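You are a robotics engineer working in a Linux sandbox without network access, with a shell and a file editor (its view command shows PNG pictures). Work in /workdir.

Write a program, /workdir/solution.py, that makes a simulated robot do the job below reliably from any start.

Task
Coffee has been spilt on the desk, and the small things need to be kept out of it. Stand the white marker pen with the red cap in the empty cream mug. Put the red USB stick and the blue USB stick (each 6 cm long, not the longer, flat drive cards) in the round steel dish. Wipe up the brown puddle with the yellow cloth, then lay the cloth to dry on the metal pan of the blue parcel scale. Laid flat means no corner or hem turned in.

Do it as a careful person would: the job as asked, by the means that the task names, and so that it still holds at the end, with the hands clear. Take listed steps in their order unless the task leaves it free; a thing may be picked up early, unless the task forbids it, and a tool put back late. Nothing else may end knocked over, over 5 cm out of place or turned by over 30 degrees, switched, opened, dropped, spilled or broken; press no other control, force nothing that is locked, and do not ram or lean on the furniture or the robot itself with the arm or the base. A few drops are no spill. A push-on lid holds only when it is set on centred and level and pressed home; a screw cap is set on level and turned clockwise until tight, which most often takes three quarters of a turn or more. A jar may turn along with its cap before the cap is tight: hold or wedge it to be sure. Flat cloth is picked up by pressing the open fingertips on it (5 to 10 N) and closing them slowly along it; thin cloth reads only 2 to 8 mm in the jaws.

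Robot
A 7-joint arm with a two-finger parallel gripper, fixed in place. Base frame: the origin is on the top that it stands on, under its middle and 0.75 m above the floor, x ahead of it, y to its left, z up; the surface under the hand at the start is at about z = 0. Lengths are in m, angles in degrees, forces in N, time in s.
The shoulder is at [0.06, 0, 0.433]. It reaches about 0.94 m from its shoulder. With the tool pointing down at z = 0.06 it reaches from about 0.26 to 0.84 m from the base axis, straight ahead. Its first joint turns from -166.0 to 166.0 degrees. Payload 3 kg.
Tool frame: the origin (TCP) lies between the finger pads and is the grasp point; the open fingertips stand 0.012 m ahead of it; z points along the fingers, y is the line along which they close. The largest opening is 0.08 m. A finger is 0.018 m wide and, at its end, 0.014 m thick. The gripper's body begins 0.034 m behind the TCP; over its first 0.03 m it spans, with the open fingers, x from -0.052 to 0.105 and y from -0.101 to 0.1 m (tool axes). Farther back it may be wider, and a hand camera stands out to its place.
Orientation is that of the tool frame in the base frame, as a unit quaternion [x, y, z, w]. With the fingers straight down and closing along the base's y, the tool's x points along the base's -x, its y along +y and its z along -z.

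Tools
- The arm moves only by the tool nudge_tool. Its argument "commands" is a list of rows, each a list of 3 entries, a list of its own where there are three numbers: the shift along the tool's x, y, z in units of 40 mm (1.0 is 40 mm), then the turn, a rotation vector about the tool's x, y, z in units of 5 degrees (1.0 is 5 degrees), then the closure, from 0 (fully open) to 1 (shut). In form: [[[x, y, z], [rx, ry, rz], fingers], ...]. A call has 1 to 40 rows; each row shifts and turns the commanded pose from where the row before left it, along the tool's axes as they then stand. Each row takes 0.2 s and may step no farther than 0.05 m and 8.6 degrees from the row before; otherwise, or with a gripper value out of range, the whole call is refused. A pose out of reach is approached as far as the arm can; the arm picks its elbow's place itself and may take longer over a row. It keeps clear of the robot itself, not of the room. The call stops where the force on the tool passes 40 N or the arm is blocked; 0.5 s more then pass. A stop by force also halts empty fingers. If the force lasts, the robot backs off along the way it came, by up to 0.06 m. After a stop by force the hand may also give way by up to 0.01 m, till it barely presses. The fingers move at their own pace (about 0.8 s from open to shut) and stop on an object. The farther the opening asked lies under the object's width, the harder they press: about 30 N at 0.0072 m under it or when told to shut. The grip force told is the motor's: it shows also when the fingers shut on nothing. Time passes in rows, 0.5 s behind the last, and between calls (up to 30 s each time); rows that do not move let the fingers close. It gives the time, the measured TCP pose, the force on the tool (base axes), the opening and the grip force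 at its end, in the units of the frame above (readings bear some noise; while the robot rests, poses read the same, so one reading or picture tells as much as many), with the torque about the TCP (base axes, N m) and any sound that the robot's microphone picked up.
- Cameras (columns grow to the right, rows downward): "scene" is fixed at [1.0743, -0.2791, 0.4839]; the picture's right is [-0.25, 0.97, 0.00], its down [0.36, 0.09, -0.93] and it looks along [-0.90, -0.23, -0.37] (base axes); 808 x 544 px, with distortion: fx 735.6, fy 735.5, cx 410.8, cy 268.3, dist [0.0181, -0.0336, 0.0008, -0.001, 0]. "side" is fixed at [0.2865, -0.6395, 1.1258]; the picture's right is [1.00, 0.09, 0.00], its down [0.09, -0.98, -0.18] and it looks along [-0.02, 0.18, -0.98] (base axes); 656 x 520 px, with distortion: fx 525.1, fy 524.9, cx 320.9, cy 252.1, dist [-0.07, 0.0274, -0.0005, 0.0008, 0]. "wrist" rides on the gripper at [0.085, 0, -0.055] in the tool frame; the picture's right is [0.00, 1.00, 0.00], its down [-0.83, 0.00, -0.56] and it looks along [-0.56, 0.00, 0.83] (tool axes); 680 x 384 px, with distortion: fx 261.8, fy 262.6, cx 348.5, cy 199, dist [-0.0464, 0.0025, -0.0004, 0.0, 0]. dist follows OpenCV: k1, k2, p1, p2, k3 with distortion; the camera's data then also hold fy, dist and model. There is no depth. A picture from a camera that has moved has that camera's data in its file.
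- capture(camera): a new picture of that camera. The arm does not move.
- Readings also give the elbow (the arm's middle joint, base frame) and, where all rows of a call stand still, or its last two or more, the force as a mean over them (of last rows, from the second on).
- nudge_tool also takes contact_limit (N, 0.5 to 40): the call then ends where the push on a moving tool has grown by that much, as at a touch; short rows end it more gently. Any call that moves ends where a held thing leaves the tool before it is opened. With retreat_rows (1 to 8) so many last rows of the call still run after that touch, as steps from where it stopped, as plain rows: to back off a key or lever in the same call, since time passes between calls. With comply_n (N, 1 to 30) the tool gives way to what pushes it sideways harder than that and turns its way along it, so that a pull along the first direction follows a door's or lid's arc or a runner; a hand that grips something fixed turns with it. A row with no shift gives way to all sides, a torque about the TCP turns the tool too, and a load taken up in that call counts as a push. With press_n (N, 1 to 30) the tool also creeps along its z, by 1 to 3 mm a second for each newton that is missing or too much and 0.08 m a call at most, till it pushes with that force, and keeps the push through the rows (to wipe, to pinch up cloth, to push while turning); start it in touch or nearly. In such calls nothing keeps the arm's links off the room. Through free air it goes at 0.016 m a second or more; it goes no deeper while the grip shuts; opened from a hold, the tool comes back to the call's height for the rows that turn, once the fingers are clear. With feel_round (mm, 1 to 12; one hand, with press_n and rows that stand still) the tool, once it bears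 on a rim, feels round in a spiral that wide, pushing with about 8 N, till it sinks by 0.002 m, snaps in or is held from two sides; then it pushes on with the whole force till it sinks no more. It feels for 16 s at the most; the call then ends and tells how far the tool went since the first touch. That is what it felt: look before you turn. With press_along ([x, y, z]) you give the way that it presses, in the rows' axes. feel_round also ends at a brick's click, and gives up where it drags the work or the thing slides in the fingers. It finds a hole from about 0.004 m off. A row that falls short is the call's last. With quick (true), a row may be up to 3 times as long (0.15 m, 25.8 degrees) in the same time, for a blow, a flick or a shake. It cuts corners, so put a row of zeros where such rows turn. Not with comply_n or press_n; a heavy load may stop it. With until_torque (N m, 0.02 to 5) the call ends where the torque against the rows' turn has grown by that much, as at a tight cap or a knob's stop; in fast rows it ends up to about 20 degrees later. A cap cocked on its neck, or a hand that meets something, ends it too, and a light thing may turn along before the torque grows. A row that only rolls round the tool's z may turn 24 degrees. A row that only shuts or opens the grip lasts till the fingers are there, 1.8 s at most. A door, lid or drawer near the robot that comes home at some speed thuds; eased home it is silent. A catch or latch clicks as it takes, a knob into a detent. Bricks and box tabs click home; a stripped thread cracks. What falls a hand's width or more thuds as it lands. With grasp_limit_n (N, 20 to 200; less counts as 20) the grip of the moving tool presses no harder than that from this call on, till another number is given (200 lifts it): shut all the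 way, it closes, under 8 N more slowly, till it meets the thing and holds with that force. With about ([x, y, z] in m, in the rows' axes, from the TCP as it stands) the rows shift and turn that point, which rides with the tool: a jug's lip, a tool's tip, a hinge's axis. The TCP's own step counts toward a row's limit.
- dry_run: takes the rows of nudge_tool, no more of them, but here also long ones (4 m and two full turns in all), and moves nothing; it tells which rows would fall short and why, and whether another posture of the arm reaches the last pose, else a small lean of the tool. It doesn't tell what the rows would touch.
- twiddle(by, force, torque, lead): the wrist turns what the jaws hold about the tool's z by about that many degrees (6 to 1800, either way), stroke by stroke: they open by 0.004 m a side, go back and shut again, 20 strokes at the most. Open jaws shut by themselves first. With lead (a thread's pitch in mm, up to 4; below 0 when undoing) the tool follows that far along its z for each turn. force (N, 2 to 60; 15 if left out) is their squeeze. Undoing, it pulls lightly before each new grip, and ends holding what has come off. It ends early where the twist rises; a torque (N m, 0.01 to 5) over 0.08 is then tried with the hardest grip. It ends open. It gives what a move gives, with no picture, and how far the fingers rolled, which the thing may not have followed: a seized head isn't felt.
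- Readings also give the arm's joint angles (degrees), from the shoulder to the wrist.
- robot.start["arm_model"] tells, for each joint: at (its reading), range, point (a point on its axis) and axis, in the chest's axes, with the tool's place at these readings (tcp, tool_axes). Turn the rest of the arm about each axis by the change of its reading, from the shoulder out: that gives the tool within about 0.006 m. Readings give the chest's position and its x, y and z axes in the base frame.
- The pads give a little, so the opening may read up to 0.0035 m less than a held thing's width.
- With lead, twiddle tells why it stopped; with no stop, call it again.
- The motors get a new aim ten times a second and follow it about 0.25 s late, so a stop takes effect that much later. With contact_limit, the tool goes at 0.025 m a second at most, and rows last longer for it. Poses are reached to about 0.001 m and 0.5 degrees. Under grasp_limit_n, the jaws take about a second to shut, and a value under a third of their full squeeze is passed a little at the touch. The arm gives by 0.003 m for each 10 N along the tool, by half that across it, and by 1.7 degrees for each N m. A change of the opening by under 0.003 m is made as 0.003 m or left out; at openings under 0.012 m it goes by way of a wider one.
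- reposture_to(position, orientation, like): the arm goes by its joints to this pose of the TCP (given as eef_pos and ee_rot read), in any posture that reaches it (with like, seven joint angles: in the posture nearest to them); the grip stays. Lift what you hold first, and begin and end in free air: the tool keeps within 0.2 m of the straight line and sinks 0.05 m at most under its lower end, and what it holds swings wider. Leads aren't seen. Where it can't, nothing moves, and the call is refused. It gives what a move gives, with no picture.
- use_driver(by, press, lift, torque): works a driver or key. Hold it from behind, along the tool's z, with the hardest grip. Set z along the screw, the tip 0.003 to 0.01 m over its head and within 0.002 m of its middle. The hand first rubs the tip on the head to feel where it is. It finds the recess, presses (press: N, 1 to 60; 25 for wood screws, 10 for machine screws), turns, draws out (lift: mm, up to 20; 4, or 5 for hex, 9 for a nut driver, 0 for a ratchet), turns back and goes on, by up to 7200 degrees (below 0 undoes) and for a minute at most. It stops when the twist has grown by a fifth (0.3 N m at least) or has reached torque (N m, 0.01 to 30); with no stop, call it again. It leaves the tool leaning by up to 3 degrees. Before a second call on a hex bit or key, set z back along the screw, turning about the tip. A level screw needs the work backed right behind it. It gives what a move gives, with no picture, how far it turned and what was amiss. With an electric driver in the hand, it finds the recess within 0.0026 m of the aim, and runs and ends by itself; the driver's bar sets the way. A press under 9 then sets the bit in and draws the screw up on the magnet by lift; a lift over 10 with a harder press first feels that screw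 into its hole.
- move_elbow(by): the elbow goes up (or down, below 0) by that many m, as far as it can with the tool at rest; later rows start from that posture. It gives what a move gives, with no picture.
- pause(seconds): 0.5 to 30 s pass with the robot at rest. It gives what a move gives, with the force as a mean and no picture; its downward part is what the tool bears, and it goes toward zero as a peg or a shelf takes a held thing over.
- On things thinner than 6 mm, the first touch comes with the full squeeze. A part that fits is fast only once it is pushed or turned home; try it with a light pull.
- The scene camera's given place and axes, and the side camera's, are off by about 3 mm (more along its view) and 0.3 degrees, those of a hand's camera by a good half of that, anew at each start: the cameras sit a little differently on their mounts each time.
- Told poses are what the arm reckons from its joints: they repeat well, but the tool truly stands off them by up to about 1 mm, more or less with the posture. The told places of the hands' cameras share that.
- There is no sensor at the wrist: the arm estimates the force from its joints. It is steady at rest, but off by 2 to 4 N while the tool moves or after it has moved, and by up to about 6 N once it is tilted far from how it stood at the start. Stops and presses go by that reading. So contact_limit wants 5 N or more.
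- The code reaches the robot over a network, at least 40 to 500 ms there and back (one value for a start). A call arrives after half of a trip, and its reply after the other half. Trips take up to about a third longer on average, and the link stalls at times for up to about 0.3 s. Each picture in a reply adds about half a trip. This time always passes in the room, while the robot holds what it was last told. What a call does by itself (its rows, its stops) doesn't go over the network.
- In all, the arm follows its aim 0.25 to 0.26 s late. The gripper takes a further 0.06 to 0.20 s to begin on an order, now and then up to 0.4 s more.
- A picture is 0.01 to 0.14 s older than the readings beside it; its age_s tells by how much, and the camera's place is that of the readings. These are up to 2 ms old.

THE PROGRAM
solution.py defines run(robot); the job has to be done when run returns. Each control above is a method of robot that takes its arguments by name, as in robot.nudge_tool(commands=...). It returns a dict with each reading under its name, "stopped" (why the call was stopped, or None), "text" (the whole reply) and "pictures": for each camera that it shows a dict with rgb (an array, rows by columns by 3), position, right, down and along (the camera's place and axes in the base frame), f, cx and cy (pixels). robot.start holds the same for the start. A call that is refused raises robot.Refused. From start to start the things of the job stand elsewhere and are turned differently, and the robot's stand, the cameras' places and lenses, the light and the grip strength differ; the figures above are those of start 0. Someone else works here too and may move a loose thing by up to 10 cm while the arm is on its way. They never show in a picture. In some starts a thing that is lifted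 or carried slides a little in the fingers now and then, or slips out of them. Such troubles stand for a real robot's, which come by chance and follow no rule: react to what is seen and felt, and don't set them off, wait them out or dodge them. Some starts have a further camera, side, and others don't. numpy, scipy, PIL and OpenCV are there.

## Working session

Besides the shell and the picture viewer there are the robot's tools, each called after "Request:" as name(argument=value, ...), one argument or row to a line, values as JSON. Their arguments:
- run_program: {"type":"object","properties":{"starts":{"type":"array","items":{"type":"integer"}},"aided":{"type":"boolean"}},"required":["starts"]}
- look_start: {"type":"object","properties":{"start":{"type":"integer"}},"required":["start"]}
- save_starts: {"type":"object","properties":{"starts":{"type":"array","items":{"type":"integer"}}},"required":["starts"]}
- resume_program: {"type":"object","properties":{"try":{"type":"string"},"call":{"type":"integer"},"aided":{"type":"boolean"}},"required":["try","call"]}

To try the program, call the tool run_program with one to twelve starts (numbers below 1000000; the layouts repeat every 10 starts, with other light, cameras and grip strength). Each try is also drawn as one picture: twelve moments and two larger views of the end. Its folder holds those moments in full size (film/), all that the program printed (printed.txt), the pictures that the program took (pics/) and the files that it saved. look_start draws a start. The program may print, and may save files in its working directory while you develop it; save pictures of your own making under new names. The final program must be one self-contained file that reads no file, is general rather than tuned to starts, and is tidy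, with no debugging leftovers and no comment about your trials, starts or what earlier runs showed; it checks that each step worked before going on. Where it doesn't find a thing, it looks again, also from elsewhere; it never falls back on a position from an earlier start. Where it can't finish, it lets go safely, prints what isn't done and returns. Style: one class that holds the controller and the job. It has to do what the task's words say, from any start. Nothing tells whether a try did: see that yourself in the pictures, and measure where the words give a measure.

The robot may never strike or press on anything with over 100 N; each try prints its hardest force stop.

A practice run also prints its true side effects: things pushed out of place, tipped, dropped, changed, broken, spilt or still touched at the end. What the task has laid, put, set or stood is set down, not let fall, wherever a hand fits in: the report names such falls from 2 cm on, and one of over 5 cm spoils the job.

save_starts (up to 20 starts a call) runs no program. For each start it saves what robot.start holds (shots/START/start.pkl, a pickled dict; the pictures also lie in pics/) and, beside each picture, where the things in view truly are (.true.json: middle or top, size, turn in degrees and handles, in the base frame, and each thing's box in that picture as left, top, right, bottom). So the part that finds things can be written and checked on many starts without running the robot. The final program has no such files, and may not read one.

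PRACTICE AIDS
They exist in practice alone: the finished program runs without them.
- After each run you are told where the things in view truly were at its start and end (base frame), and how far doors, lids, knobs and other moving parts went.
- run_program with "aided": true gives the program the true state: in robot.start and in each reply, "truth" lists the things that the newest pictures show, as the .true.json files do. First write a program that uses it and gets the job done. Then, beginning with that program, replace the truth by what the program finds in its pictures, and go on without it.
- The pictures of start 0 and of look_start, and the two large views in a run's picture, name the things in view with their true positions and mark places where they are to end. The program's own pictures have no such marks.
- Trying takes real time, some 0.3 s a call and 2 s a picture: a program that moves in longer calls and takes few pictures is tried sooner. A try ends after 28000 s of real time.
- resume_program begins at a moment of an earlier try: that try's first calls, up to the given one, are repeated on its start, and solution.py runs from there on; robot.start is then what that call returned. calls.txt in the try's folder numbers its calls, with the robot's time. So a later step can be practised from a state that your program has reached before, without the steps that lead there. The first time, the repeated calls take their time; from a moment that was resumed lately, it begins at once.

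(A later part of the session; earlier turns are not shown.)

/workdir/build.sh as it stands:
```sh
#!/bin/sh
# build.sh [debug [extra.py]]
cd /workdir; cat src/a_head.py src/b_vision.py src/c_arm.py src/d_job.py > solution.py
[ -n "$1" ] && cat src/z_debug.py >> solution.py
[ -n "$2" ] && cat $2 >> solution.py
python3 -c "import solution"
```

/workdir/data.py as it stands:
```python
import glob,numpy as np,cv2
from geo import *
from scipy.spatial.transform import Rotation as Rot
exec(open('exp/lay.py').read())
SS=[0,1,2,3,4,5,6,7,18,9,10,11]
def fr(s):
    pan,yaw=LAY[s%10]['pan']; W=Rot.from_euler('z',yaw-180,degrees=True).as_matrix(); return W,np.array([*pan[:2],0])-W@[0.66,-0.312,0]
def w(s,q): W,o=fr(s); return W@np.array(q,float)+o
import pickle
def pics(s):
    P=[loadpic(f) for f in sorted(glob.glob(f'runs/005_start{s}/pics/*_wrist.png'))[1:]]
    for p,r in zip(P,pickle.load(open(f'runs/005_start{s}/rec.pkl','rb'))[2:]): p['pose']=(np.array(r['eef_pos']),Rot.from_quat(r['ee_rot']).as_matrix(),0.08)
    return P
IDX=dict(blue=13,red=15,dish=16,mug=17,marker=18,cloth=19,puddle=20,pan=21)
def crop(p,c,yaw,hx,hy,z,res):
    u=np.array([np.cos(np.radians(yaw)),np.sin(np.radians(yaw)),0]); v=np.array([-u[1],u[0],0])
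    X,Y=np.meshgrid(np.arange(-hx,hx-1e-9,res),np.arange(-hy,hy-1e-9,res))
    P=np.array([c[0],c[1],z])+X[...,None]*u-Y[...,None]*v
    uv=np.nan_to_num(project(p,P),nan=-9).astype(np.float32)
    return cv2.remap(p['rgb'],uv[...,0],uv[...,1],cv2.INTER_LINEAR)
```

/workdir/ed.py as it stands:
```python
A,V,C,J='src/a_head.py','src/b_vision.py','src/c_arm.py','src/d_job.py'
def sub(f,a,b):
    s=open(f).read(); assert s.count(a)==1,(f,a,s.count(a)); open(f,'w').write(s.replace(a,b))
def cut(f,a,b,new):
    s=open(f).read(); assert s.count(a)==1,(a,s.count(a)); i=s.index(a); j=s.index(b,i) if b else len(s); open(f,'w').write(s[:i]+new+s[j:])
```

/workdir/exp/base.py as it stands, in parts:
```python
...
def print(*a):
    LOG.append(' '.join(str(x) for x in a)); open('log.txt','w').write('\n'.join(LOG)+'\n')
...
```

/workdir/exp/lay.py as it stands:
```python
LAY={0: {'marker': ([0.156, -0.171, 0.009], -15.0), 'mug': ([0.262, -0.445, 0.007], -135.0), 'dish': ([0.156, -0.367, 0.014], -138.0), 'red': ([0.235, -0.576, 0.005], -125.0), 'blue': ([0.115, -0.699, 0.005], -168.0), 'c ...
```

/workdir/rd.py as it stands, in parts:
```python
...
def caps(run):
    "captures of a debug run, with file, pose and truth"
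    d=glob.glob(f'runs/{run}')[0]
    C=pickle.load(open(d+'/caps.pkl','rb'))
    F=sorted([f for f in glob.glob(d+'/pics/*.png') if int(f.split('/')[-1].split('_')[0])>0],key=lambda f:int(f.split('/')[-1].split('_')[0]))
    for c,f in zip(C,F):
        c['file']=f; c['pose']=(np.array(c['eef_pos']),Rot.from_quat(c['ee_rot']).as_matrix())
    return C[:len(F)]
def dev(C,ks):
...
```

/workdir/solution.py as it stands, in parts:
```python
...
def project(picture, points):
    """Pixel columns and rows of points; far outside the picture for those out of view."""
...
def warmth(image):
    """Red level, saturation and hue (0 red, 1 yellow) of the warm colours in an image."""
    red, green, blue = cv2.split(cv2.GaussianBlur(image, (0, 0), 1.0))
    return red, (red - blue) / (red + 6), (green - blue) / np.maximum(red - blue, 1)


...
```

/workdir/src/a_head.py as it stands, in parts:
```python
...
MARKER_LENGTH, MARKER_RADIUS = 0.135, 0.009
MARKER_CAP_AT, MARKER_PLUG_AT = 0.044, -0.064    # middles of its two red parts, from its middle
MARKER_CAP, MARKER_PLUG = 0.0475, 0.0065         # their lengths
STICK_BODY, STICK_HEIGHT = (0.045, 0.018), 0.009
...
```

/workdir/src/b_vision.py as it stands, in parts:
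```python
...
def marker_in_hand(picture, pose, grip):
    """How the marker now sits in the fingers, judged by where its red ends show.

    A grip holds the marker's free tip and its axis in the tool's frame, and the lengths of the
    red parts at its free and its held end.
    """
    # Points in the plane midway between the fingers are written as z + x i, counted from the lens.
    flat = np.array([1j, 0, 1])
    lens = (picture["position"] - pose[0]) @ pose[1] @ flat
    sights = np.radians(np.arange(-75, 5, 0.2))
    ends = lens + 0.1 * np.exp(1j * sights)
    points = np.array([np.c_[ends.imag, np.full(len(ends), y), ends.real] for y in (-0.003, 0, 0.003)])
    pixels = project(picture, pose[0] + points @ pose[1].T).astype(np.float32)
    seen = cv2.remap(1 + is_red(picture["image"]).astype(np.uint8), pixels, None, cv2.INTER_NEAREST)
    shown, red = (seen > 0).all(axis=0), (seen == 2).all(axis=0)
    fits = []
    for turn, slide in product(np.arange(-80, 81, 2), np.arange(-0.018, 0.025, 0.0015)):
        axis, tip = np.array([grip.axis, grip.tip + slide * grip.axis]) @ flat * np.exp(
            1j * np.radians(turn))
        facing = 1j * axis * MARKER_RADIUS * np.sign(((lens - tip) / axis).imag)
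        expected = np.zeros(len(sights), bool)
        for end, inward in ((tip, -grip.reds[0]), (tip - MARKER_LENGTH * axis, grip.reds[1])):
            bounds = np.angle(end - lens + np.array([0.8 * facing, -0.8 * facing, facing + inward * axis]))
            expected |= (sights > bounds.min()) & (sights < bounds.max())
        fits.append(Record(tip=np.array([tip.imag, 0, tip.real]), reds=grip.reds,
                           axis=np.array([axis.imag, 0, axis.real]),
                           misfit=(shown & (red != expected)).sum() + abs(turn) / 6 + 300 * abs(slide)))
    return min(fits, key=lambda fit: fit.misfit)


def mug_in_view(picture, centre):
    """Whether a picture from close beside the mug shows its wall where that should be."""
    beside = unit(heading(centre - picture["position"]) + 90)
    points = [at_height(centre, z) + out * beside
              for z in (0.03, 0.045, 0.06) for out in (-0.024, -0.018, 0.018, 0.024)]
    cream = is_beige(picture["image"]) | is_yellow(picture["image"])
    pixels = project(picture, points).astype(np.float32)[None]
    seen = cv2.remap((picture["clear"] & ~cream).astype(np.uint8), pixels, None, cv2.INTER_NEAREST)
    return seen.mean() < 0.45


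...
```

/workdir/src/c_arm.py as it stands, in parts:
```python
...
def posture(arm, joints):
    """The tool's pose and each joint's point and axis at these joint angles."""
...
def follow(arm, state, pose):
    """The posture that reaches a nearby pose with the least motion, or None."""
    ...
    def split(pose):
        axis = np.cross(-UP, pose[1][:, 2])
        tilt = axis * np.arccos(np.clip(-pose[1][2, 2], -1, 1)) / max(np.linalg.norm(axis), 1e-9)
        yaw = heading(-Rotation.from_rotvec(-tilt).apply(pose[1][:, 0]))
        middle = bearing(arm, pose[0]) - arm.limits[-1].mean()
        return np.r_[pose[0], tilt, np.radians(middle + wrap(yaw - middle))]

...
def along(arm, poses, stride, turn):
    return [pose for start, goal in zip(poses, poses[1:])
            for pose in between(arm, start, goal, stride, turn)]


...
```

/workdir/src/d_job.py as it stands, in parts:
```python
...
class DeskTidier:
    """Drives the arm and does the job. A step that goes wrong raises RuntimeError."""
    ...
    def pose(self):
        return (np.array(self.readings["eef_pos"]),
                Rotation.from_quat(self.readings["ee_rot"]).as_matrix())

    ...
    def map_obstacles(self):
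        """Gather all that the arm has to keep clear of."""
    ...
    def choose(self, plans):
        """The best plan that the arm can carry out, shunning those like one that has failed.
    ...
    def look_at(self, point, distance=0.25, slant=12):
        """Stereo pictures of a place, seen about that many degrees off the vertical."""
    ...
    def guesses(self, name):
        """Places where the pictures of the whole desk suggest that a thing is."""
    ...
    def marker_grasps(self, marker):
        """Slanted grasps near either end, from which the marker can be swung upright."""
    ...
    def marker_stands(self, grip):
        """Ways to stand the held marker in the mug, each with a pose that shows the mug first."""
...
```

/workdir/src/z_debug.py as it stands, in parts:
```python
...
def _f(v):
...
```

View /workdir/v/a.png

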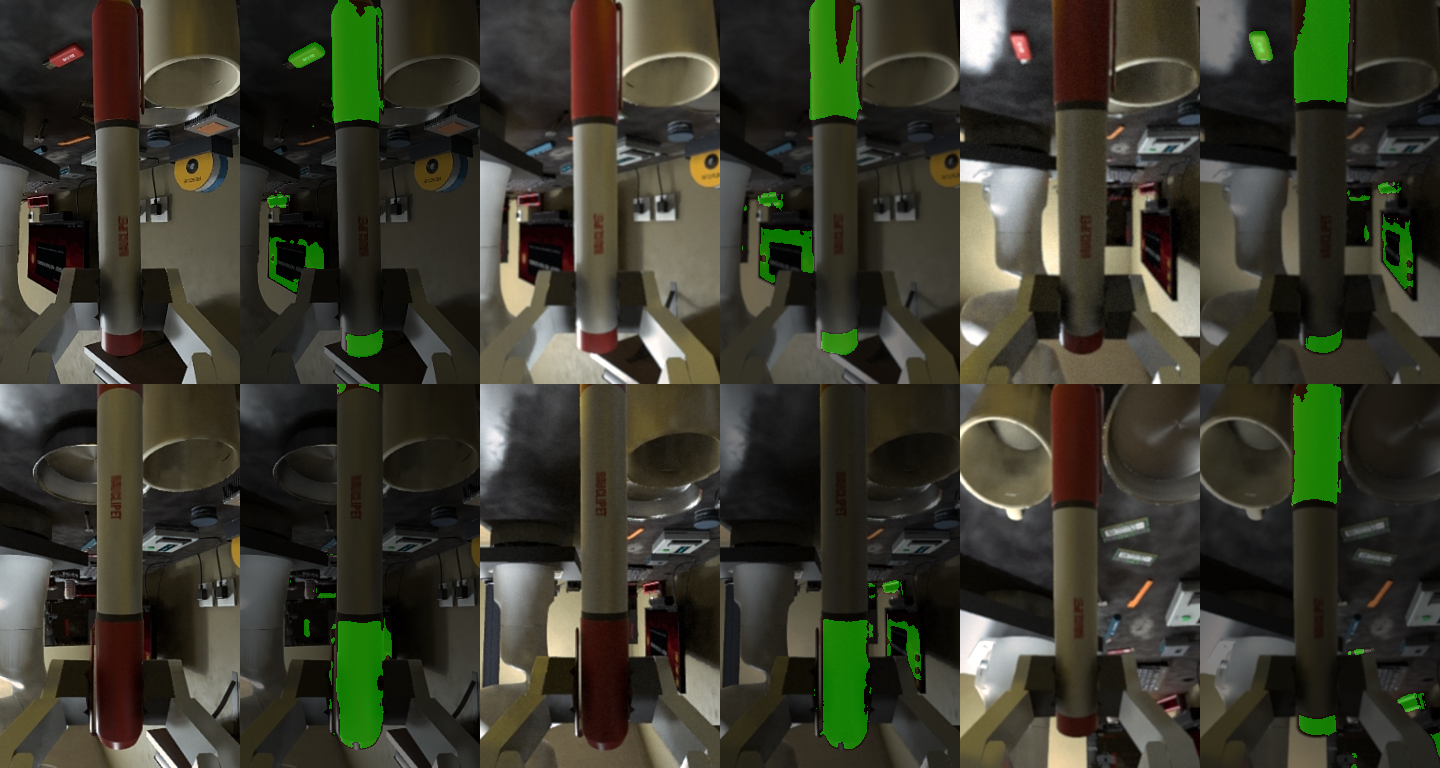

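```bash
cd /workdir && python3 - <<'E'
import solution as S
from rd import *
for r,n,tip,ax in (('008_start2',61,(94,0,68),(848,0,530)),('008_start3',61,(94,0,68),(848,0,530)),('008_start5',61,(107,0,51.6),(927,0,375)),('008_start7',61,(94,0,68),(848,0,530)),('008_start9',149,(93.3,0,66.5),(848,0,530))):
    C=caps(r); p=dev(C,[k for k,c in enumerate(C) if c['n']==n])[0]
    P,R=p['pose']; tip=np.array(tip)/1e3; ax=np.array(ax)/1e3; f=np.array([ax[2],0,-ax[0]]); b=np.arange(-5,142,.5)
    px=S.project(p,P+(tip-b[:,None]/1e3*ax+.009*f)@R.T).astype(np.float32)[None]
    L,s,h=[cv2.remap(x,px,None,cv2.INTER_LINEAR)[0] for x in S.warmth(p['image'])]
    red=(L>14)&(s>.33)&(h<.42)
    print(r,'in view from',b[L>0][0],'edges',b[1:][np.diff(red)]); print('  ',[(int(b[i]),int(L[i]),round(float(s[i]),2),round(float(h[i]),2)) for i in (16,20,40,90,130,180,220,250,272)])
E
```

```text
008_start2 in view from 6.5 edges [  7.   48.5 124.  133. ]
   [(3, 0, 0.0, 0.0), (5, 0, 0.0, 0.0), (15, 57, 0.81, 0.22), (40, 59, 0.77, 0.16), (60, 74, 0.28, 0.76), (85, 62, 0.4, 0.49), (105, 63, 0.24, 0.78), (120, 72, 0.1, 0.93), (131, 55, 0.47, 0.05)]
008_start3 in view from 6.5 edges [  6.5  47.5  82.   86.   87.5  94.5 124.  131.5]
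   [(3, 0, 0.0, 0.0), (5, 0, 0.0, 0.0), (15, 83, 0.81, 0.3), (40, 72, 0.76, 0.19), (60, 93, 0.34, 0.77), (85, 82, 0.59, 0.31), (105, 97, 0.26, 0.8), (120, 131, 0.08, 1.01), (131, 120, 0.35, 0.04)]
008_start5 in view from 20.5 edges [ 20.5  48.  128.5 136.5]
   [(3, 0, 0.0, 0.0), (5, 0, 0.0, 0.0), (15, 0, 0.0, 0.0), (40, 51, 0.7, 0.17), (60, 65, 0.26, 0.81), (85, 59, 0.39, 0.47), (105, 68, 0.29, 0.81), (120, 65, 0.28, 0.79), (131, 39, 0.65, 0.1)]
008_start7 in view from 8.0 edges [  8.    9.   39.5  46.   48.5  52.5  53.   53.5  89.  132.5]
   [(3, 0, 0.0, 0.0), (5, 0, 0.0, 0.0), (15, 92, 0.41, 0.81), (40, 71, 0.61, 0.35), (60, 79, 0.33, 0.77), (85, 75, 0.33, 0.8), (105, 53, 0.78, 0.15), (120, 59, 0.73, 0.13), (131, 65, 0.65, 0.08)]
008_start9 in view from 6.5 edges [ 87.  131.5 132.  133.5]
   [(3, 0, 0.0, 0.0), (5, 0, 0.0, 0.0), (15, 67, 0.26, 0.8), (40, 63, 0.37, 0.48), (60, 67, 0.25, 0.77), (85, 24, 0.34, 0.68), (105, 44, 0.74, 0.13), (120, 41, 0.7, 0.18), (131, 71, 0.35, 0.05)]
```

```bash
cd /workdir && cat > /tmp/e.py <<'E'
from ed import *
sub(A,'MARKER_CAP, MARKER_PLUG = 0.0475, 0.0065 ','MARKER_CAP, MARKER_PLUG = 0.047, 0.0085  ')
cut(V,'''    points = np.array([np.c_[ends.imag''','def mug_in_view','''    points = np.array([np.c_[ends.imag, np.full(len(ends), y), ends.real] for y in (-0.004, 0.004)])
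    pixels = project(picture, pose[0] + points @ pose[1].T).astype(np.float32)
    level, saturation, hue = (cv2.remap(layer, pixels, None, cv2.INTER_NEAREST)
                              for layer in warmth(picture["image"]))
    shown, red = (level > 0).all(axis=0), ((level > 14) & (saturation > 0.3) & (hue < 0.4)).all(axis=0)
    fits = []
    for turn, slide in product(np.arange(-80, 81, 2), np.arange(-0.018, 0.025, 0.0015)):
        axis, tip = np.array([grip.axis, grip.tip + slide * grip.axis]) @ flat * np.exp(
            1j * np.radians(turn))
        facing = 1j * axis * MARKER_RADIUS * np.sign(((lens - tip) / axis).imag)
        inside = np.full(len(sights), -np.inf)
        for end, inward in ((tip, -grip.reds[0]), (tip - MARKER_LENGTH * axis, grip.reds[1])):
            bounds = np.angle(end - lens + np.array([facing / 2, -facing / 2, facing + inward * axis]))
            inside = np.maximum(inside, np.minimum(sights - bounds.min(), bounds.max() - sights))
        wrong = np.degrees(abs(inside[shown & (red != (inside > 0))]))
        fits.append(Record(tip=np.array([tip.imag, 0, tip.real]), reds=grip.reds,
                           axis=np.array([axis.imag, 0, axis.real]),
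                           misfit=np.interp(wrong, (0.5, 3), (0.1, 1)).sum()
                           + abs(turn) ** 0.5 + 300 * abs(slide)))
    return min(fits, key=lambda fit: fit.misfit)


''')
E
python3 - < /tmp/e.py; ./build.sh debug; python3 t4.py '008*'
cat > off.py <<'E'
"offline job with a fake robot"
import pickle,numpy as np,solution as S,time
from rd import *
class Fake:
    class Refused(Exception): pass
    def __init__(s,st): s.start=st; s.n=0
    def dry_run(s,**k): return {'text':'ok'}
def load(run,n=None):
    s=int(run.split('start')[1]); st=pickle.load(open(f'shots/{s%10}/start.pkl','rb')); S._log=lambda *a:None
    j=S.DeskTidier(Fake(st)); T=pickle.load(open(f'runs/{run}/states.pkl','rb')); k=min(T) if n is None else max(x for x in T if x<=n); D=pickle.loads(T[k]); j.__dict__.update(D)
    j.raised=np.load(f'runs/{run}/raised.npy').astype(float); j.obstacles=S.cKDTree(D['obs'].astype(float)); C=caps(run); j.C=C
    p=dev(C,[[i for i,c in enumerate(C) if c['cam']=='wrist'][0]])[0]; j.mount=(p,*p['pose']); return j
E
cat > t5.py <<'E'
from off import *
from data import LAY,w
import sys
def goto(j,poses):
    st=S.posture(j.arm,np.array(j.readings['joint angles']))
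    for p in S.along(j.arm,[st.pose,*poses],.05,10): st=S.follow(j.arm,st,p) or st
    j.readings=dict(j.readings); j.readings.update({'joint angles':st.joints,'eef_pos':st.pose[0],'ee_rot':Rot.from_matrix(st.pose[1]).as_quat()})
class Stop(Exception): pass
def view(j,pt,d=.25):
    def st(plans): raise Stop(j.choose(plans))
    j.stereo=st; j.rise=lambda z=0:None
    try: j.look_at(pt,d)
    except Stop as e: p=e.args[0]; goto(j,p.poses); return p
if __name__=='__main__':
  for run in ('008_start0','008_start4'):
    j=load(run); s=int(run[-1]); j.raised=j.raised[S.cKDTree(j.raised).query_ball_point(j.raised,.02,return_length=True)>40]; j.map_obstacles(); r0=dict(j.readings)
    j.overview=dev(j.C,[i for i,c in enumerate(j.C) if 2<c['n']<=37 and i%3!=0]); print(run,S._f(j.guesses('marker')))
    M=LAY[s]['marker']
    for c,yaw in [(np.array(M[0]),M[1]+a) for a in range(0,180,30)]:
        j.readings=dict(r0); j.held=None; out=[S._f(c),yaw]
        try:
            view(j,j.things['mug'].centre,.2)
            p=view(j,c); out+=['view',S._f(p.poses[1]),'%.1f'%p.cost]
            g=j.choose(j.marker_grasps(S.Record(centre=c,yaw=yaw,lift=0))); out+=['grasp',S._f(g.grasp),'%.1f'%g.cost]; goto(j,g.poses[:2]); out+=[np.round(j.readings['joint angles']).astype(int)]; goto(j,g.poses[2:])
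            j.held=S.Record(balls=g.load); j.readings['finger_gap']=.018
            p=j.choose(j.marker_stands(g.grip)); out+=['stand',S._f(p.stand),'%.1f'%p.cost]
        except RuntimeError as e: out+=[e]
        print(*out)
  print(j.arm.limits)
E
python3 t5.py
```

```text
008_start2 | 61 | plug held | [0.848 0.    0.53 ] | [-1 -1] 2 | [-1  0] 6 | [-1  2] 5 | [-1 -1] 5 | [-1  2] 8
008_start2 | 64 | plug held | [0.848 0.    0.53 ] | [0 4] 6 | [  5 -11] 7 | [-1  7] 7 | [0 7] 6 | [0 6] 9
008_start3 | 61 | plug held | [0.848 0.    0.53 ] | [ 0 -1] 3 | [  4 -12] 3 | [-1  4] 5 | [-1  3] 5 | [-1  4] 7
008_start3 | 64 | plug held | [0.848 0.    0.53 ] | [1 0] 2 | [  5 -12] 1 | [-1  4] 5 | [1 0] 3 | [-1  4] 7
008_start5 | 61 | plug held | [0.927 0.    0.375] | [-1 -2] 2 | [-2 -1] 6 | [-7 11] 4 | [-1 -1] 2 | [-5  6] 7
008_start5 | 64 | plug held | [0.927 0.    0.375] | [-1 -1] 2 | [-1 -1] 5 | [-6 11] 3 | [ 0 -1] 2 | [-3  4] 7
008_start7 | 61 | cap held | [0.848 0.    0.53 ] | [0 0] 1 | [-1 -2] 5 | [-1  0] 5 | [-1 -1] 3 | [-1  0] 7
008_start9 | 149 | cap held | [0.848 0.    0.53 ] | [1 2] 1 | [ 8 -9] 3 | [2 0] 4 | [1 2] 3 | [-23  20] 6
008_start0 [[154,-170,9],[238,-571,4],[198,-181,4]]Traceback (most recent call last):
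  File "/workdir/t5.py", line 24, in <module>
    g=j.choose(j.marker_grasps(S.Record(centre=c,yaw=yaw,lift=0))); out+=['grasp',S._f(g.grasp),'%.1f'%g.cost]; goto(j,g.poses[:2]); out+=[np.round(j.readings['joint angles']).astype(int)]; goto(j,g.poses[2:])
  File "/workdir/solution.py", line 1696, in g
    _ST[self.robot.n] = _pk.dumps({x: (v if x != 'readings' else {y: z for y, z in v.items() if y != 'pictures'}) for x, v in vars(self).items() if x not in ('robot', 'mount', 'overview', 'obstacles', 'raised')} | {'obs': self.obstacles.data.astype(np.float16), 'fn': a[0].__name__, 'args': {x: v for x, v in a[0].gi_frame.f_locals.items() if x != 'self'}})
                        ~~~~~~~~~^^^^^^^^^^^^^^^^^^^^^^^^^^^^^^^^^^^^^^^^^^^^^^^^^^^^^^^^^^^^^^^^^^^^^^^^^^^^^^^^^^^^^^^^^^^^^^^^^^^^^^^^^^^^^^^^^^^^^^^^^^^^^^^^^^^^^^^^^^^^^^^^^^^^^^^^^^^^^^^^^^^^^^^^^^^^^^^^^^^^^^^^^^^^^^^^^^^^^^^^^^^^^^^^^^^^^^^^^^^^^^^^^^^^^^^^^^^^^^^^^^^^^^^^^^^^^^^^^^^^^^^^^^^^^^^^^^^^^^^^^^^^^^^^^^^^^^^^^^^^^^^^^^^^^^^^^^^^^^^^^^^^
AttributeError: Can't get local object 'view.<locals>.st'
```

```bash
cd /workdir && ls && cat build.sh && wc -l src/*.py && cat off.py t5.py
```

```text
build.sh
cl.py
data.py
ed.py
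exp
geo.py
lg.sh
log.txt
mont.py
off.py
pics
rd.py
runs
sheet.py
shots
solution.py
src
src_v1
src_v2
start0
t1.py
t2.py
t3.py
t4.py
t5.py
t_kin.py
ts.py
tv.py
v
#!/bin/sh
# build.sh [debug [extra.py]]
cd /workdir; cat src/a_head.py src/b_vision.py src/c_arm.py src/d_job.py > solution.py
[ -n "$1" ] && cat src/z_debug.py >> solution.py
[ -n "$2" ] && cat $2 >> solution.py
python3 -c "import solution"
   61 src/a_head.py
  523 src/b_vision.py
  147 src/c_arm.py
  919 src/d_job.py
   69 src/z_debug.py
 1719 total
"offline job with a fake robot"
import pickle,numpy as np,solution as S,time
from rd import *
class Fake:
    class Refused(Exception): pass
    def __init__(s,st): s.start=st; s.n=0
    def dry_run(s,**k): return {'text':'ok'}
def load(run,n=None):
    s=int(run.split('start')[1]); st=pickle.load(open(f'shots/{s%10}/start.pkl','rb')); S._log=lambda *a:None
    j=S.DeskTidier(Fake(st)); T=pickle.load(open(f'runs/{run}/states.pkl','rb')); k=min(T) if n is None else max(x for x in T if x<=n); D=pickle.loads(T[k]); j.__dict__.update(D)
    j.raised=np.load(f'runs/{run}/raised.npy').astype(float); j.obstacles=S.cKDTree(D['obs'].astype(float)); C=caps(run); j.C=C
    p=dev(C,[[i for i,c in enumerate(C) if c['cam']=='wrist'][0]])[0]; j.mount=(p,*p['pose']); return j
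from off import *
from data import LAY,w
import sys
def goto(j,poses):
    st=S.posture(j.arm,np.array(j.readings['joint angles']))
    for p in S.along(j.arm,[st.pose,*poses],.05,10): st=S.follow(j.arm,st,p) or st
    j.readings=dict(j.readings); j.readings.update({'joint angles':st.joints,'eef_pos':st.pose[0],'ee_rot':Rot.from_matrix(st.pose[1]).as_quat()})
class Stop(Exception): pass
def view(j,pt,d=.25):
    def st(plans): raise Stop(j.choose(plans))
    j.stereo=st; j.rise=lambda z=0:None
    try: j.look_at(pt,d)
    except Stop as e: p=e.args[0]; goto(j,p.poses); return p
if __name__=='__main__':
  for run in ('008_start0','008_start4'):
    j=load(run); s=int(run[-1]); j.raised=j.raised[S.cKDTree(j.raised).query_ball_point(j.raised,.02,return_length=True)>40]; j.map_obstacles(); r0=dict(j.readings)
    j.overview=dev(j.C,[i for i,c in enumerate(j.C) if 2<c['n']<=37 and i%3!=0]); print(run,S._f(j.guesses('marker')))
    M=LAY[s]['marker']
    for c,yaw in [(np.array(M[0]),M[1]+a) for a in range(0,180,30)]:
        j.readings=dict(r0); j.held=None; out=[S._f(c),yaw]
        try:
            view(j,j.things['mug'].centre,.2)
            p=view(j,c); out+=['view',S._f(p.poses[1]),'%.1f'%p.cost]
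            g=j.choose(j.marker_grasps(S.Record(centre=c,yaw=yaw,lift=0))); out+=['grasp',S._f(g.grasp),'%.1f'%g.cost]; goto(j,g.poses[:2]); out+=[np.round(j.readings['joint angles']).astype(int)]; goto(j,g.poses[2:])
            j.held=S.Record(balls=g.load); j.readings['finger_gap']=.018
            p=j.choose(j.marker_stands(g.grip)); out+=['stand',S._f(p.stand),'%.1f'%p.cost]
        except RuntimeError as e: out+=[e]
        print(*out)
  print(j.arm.limits)
```

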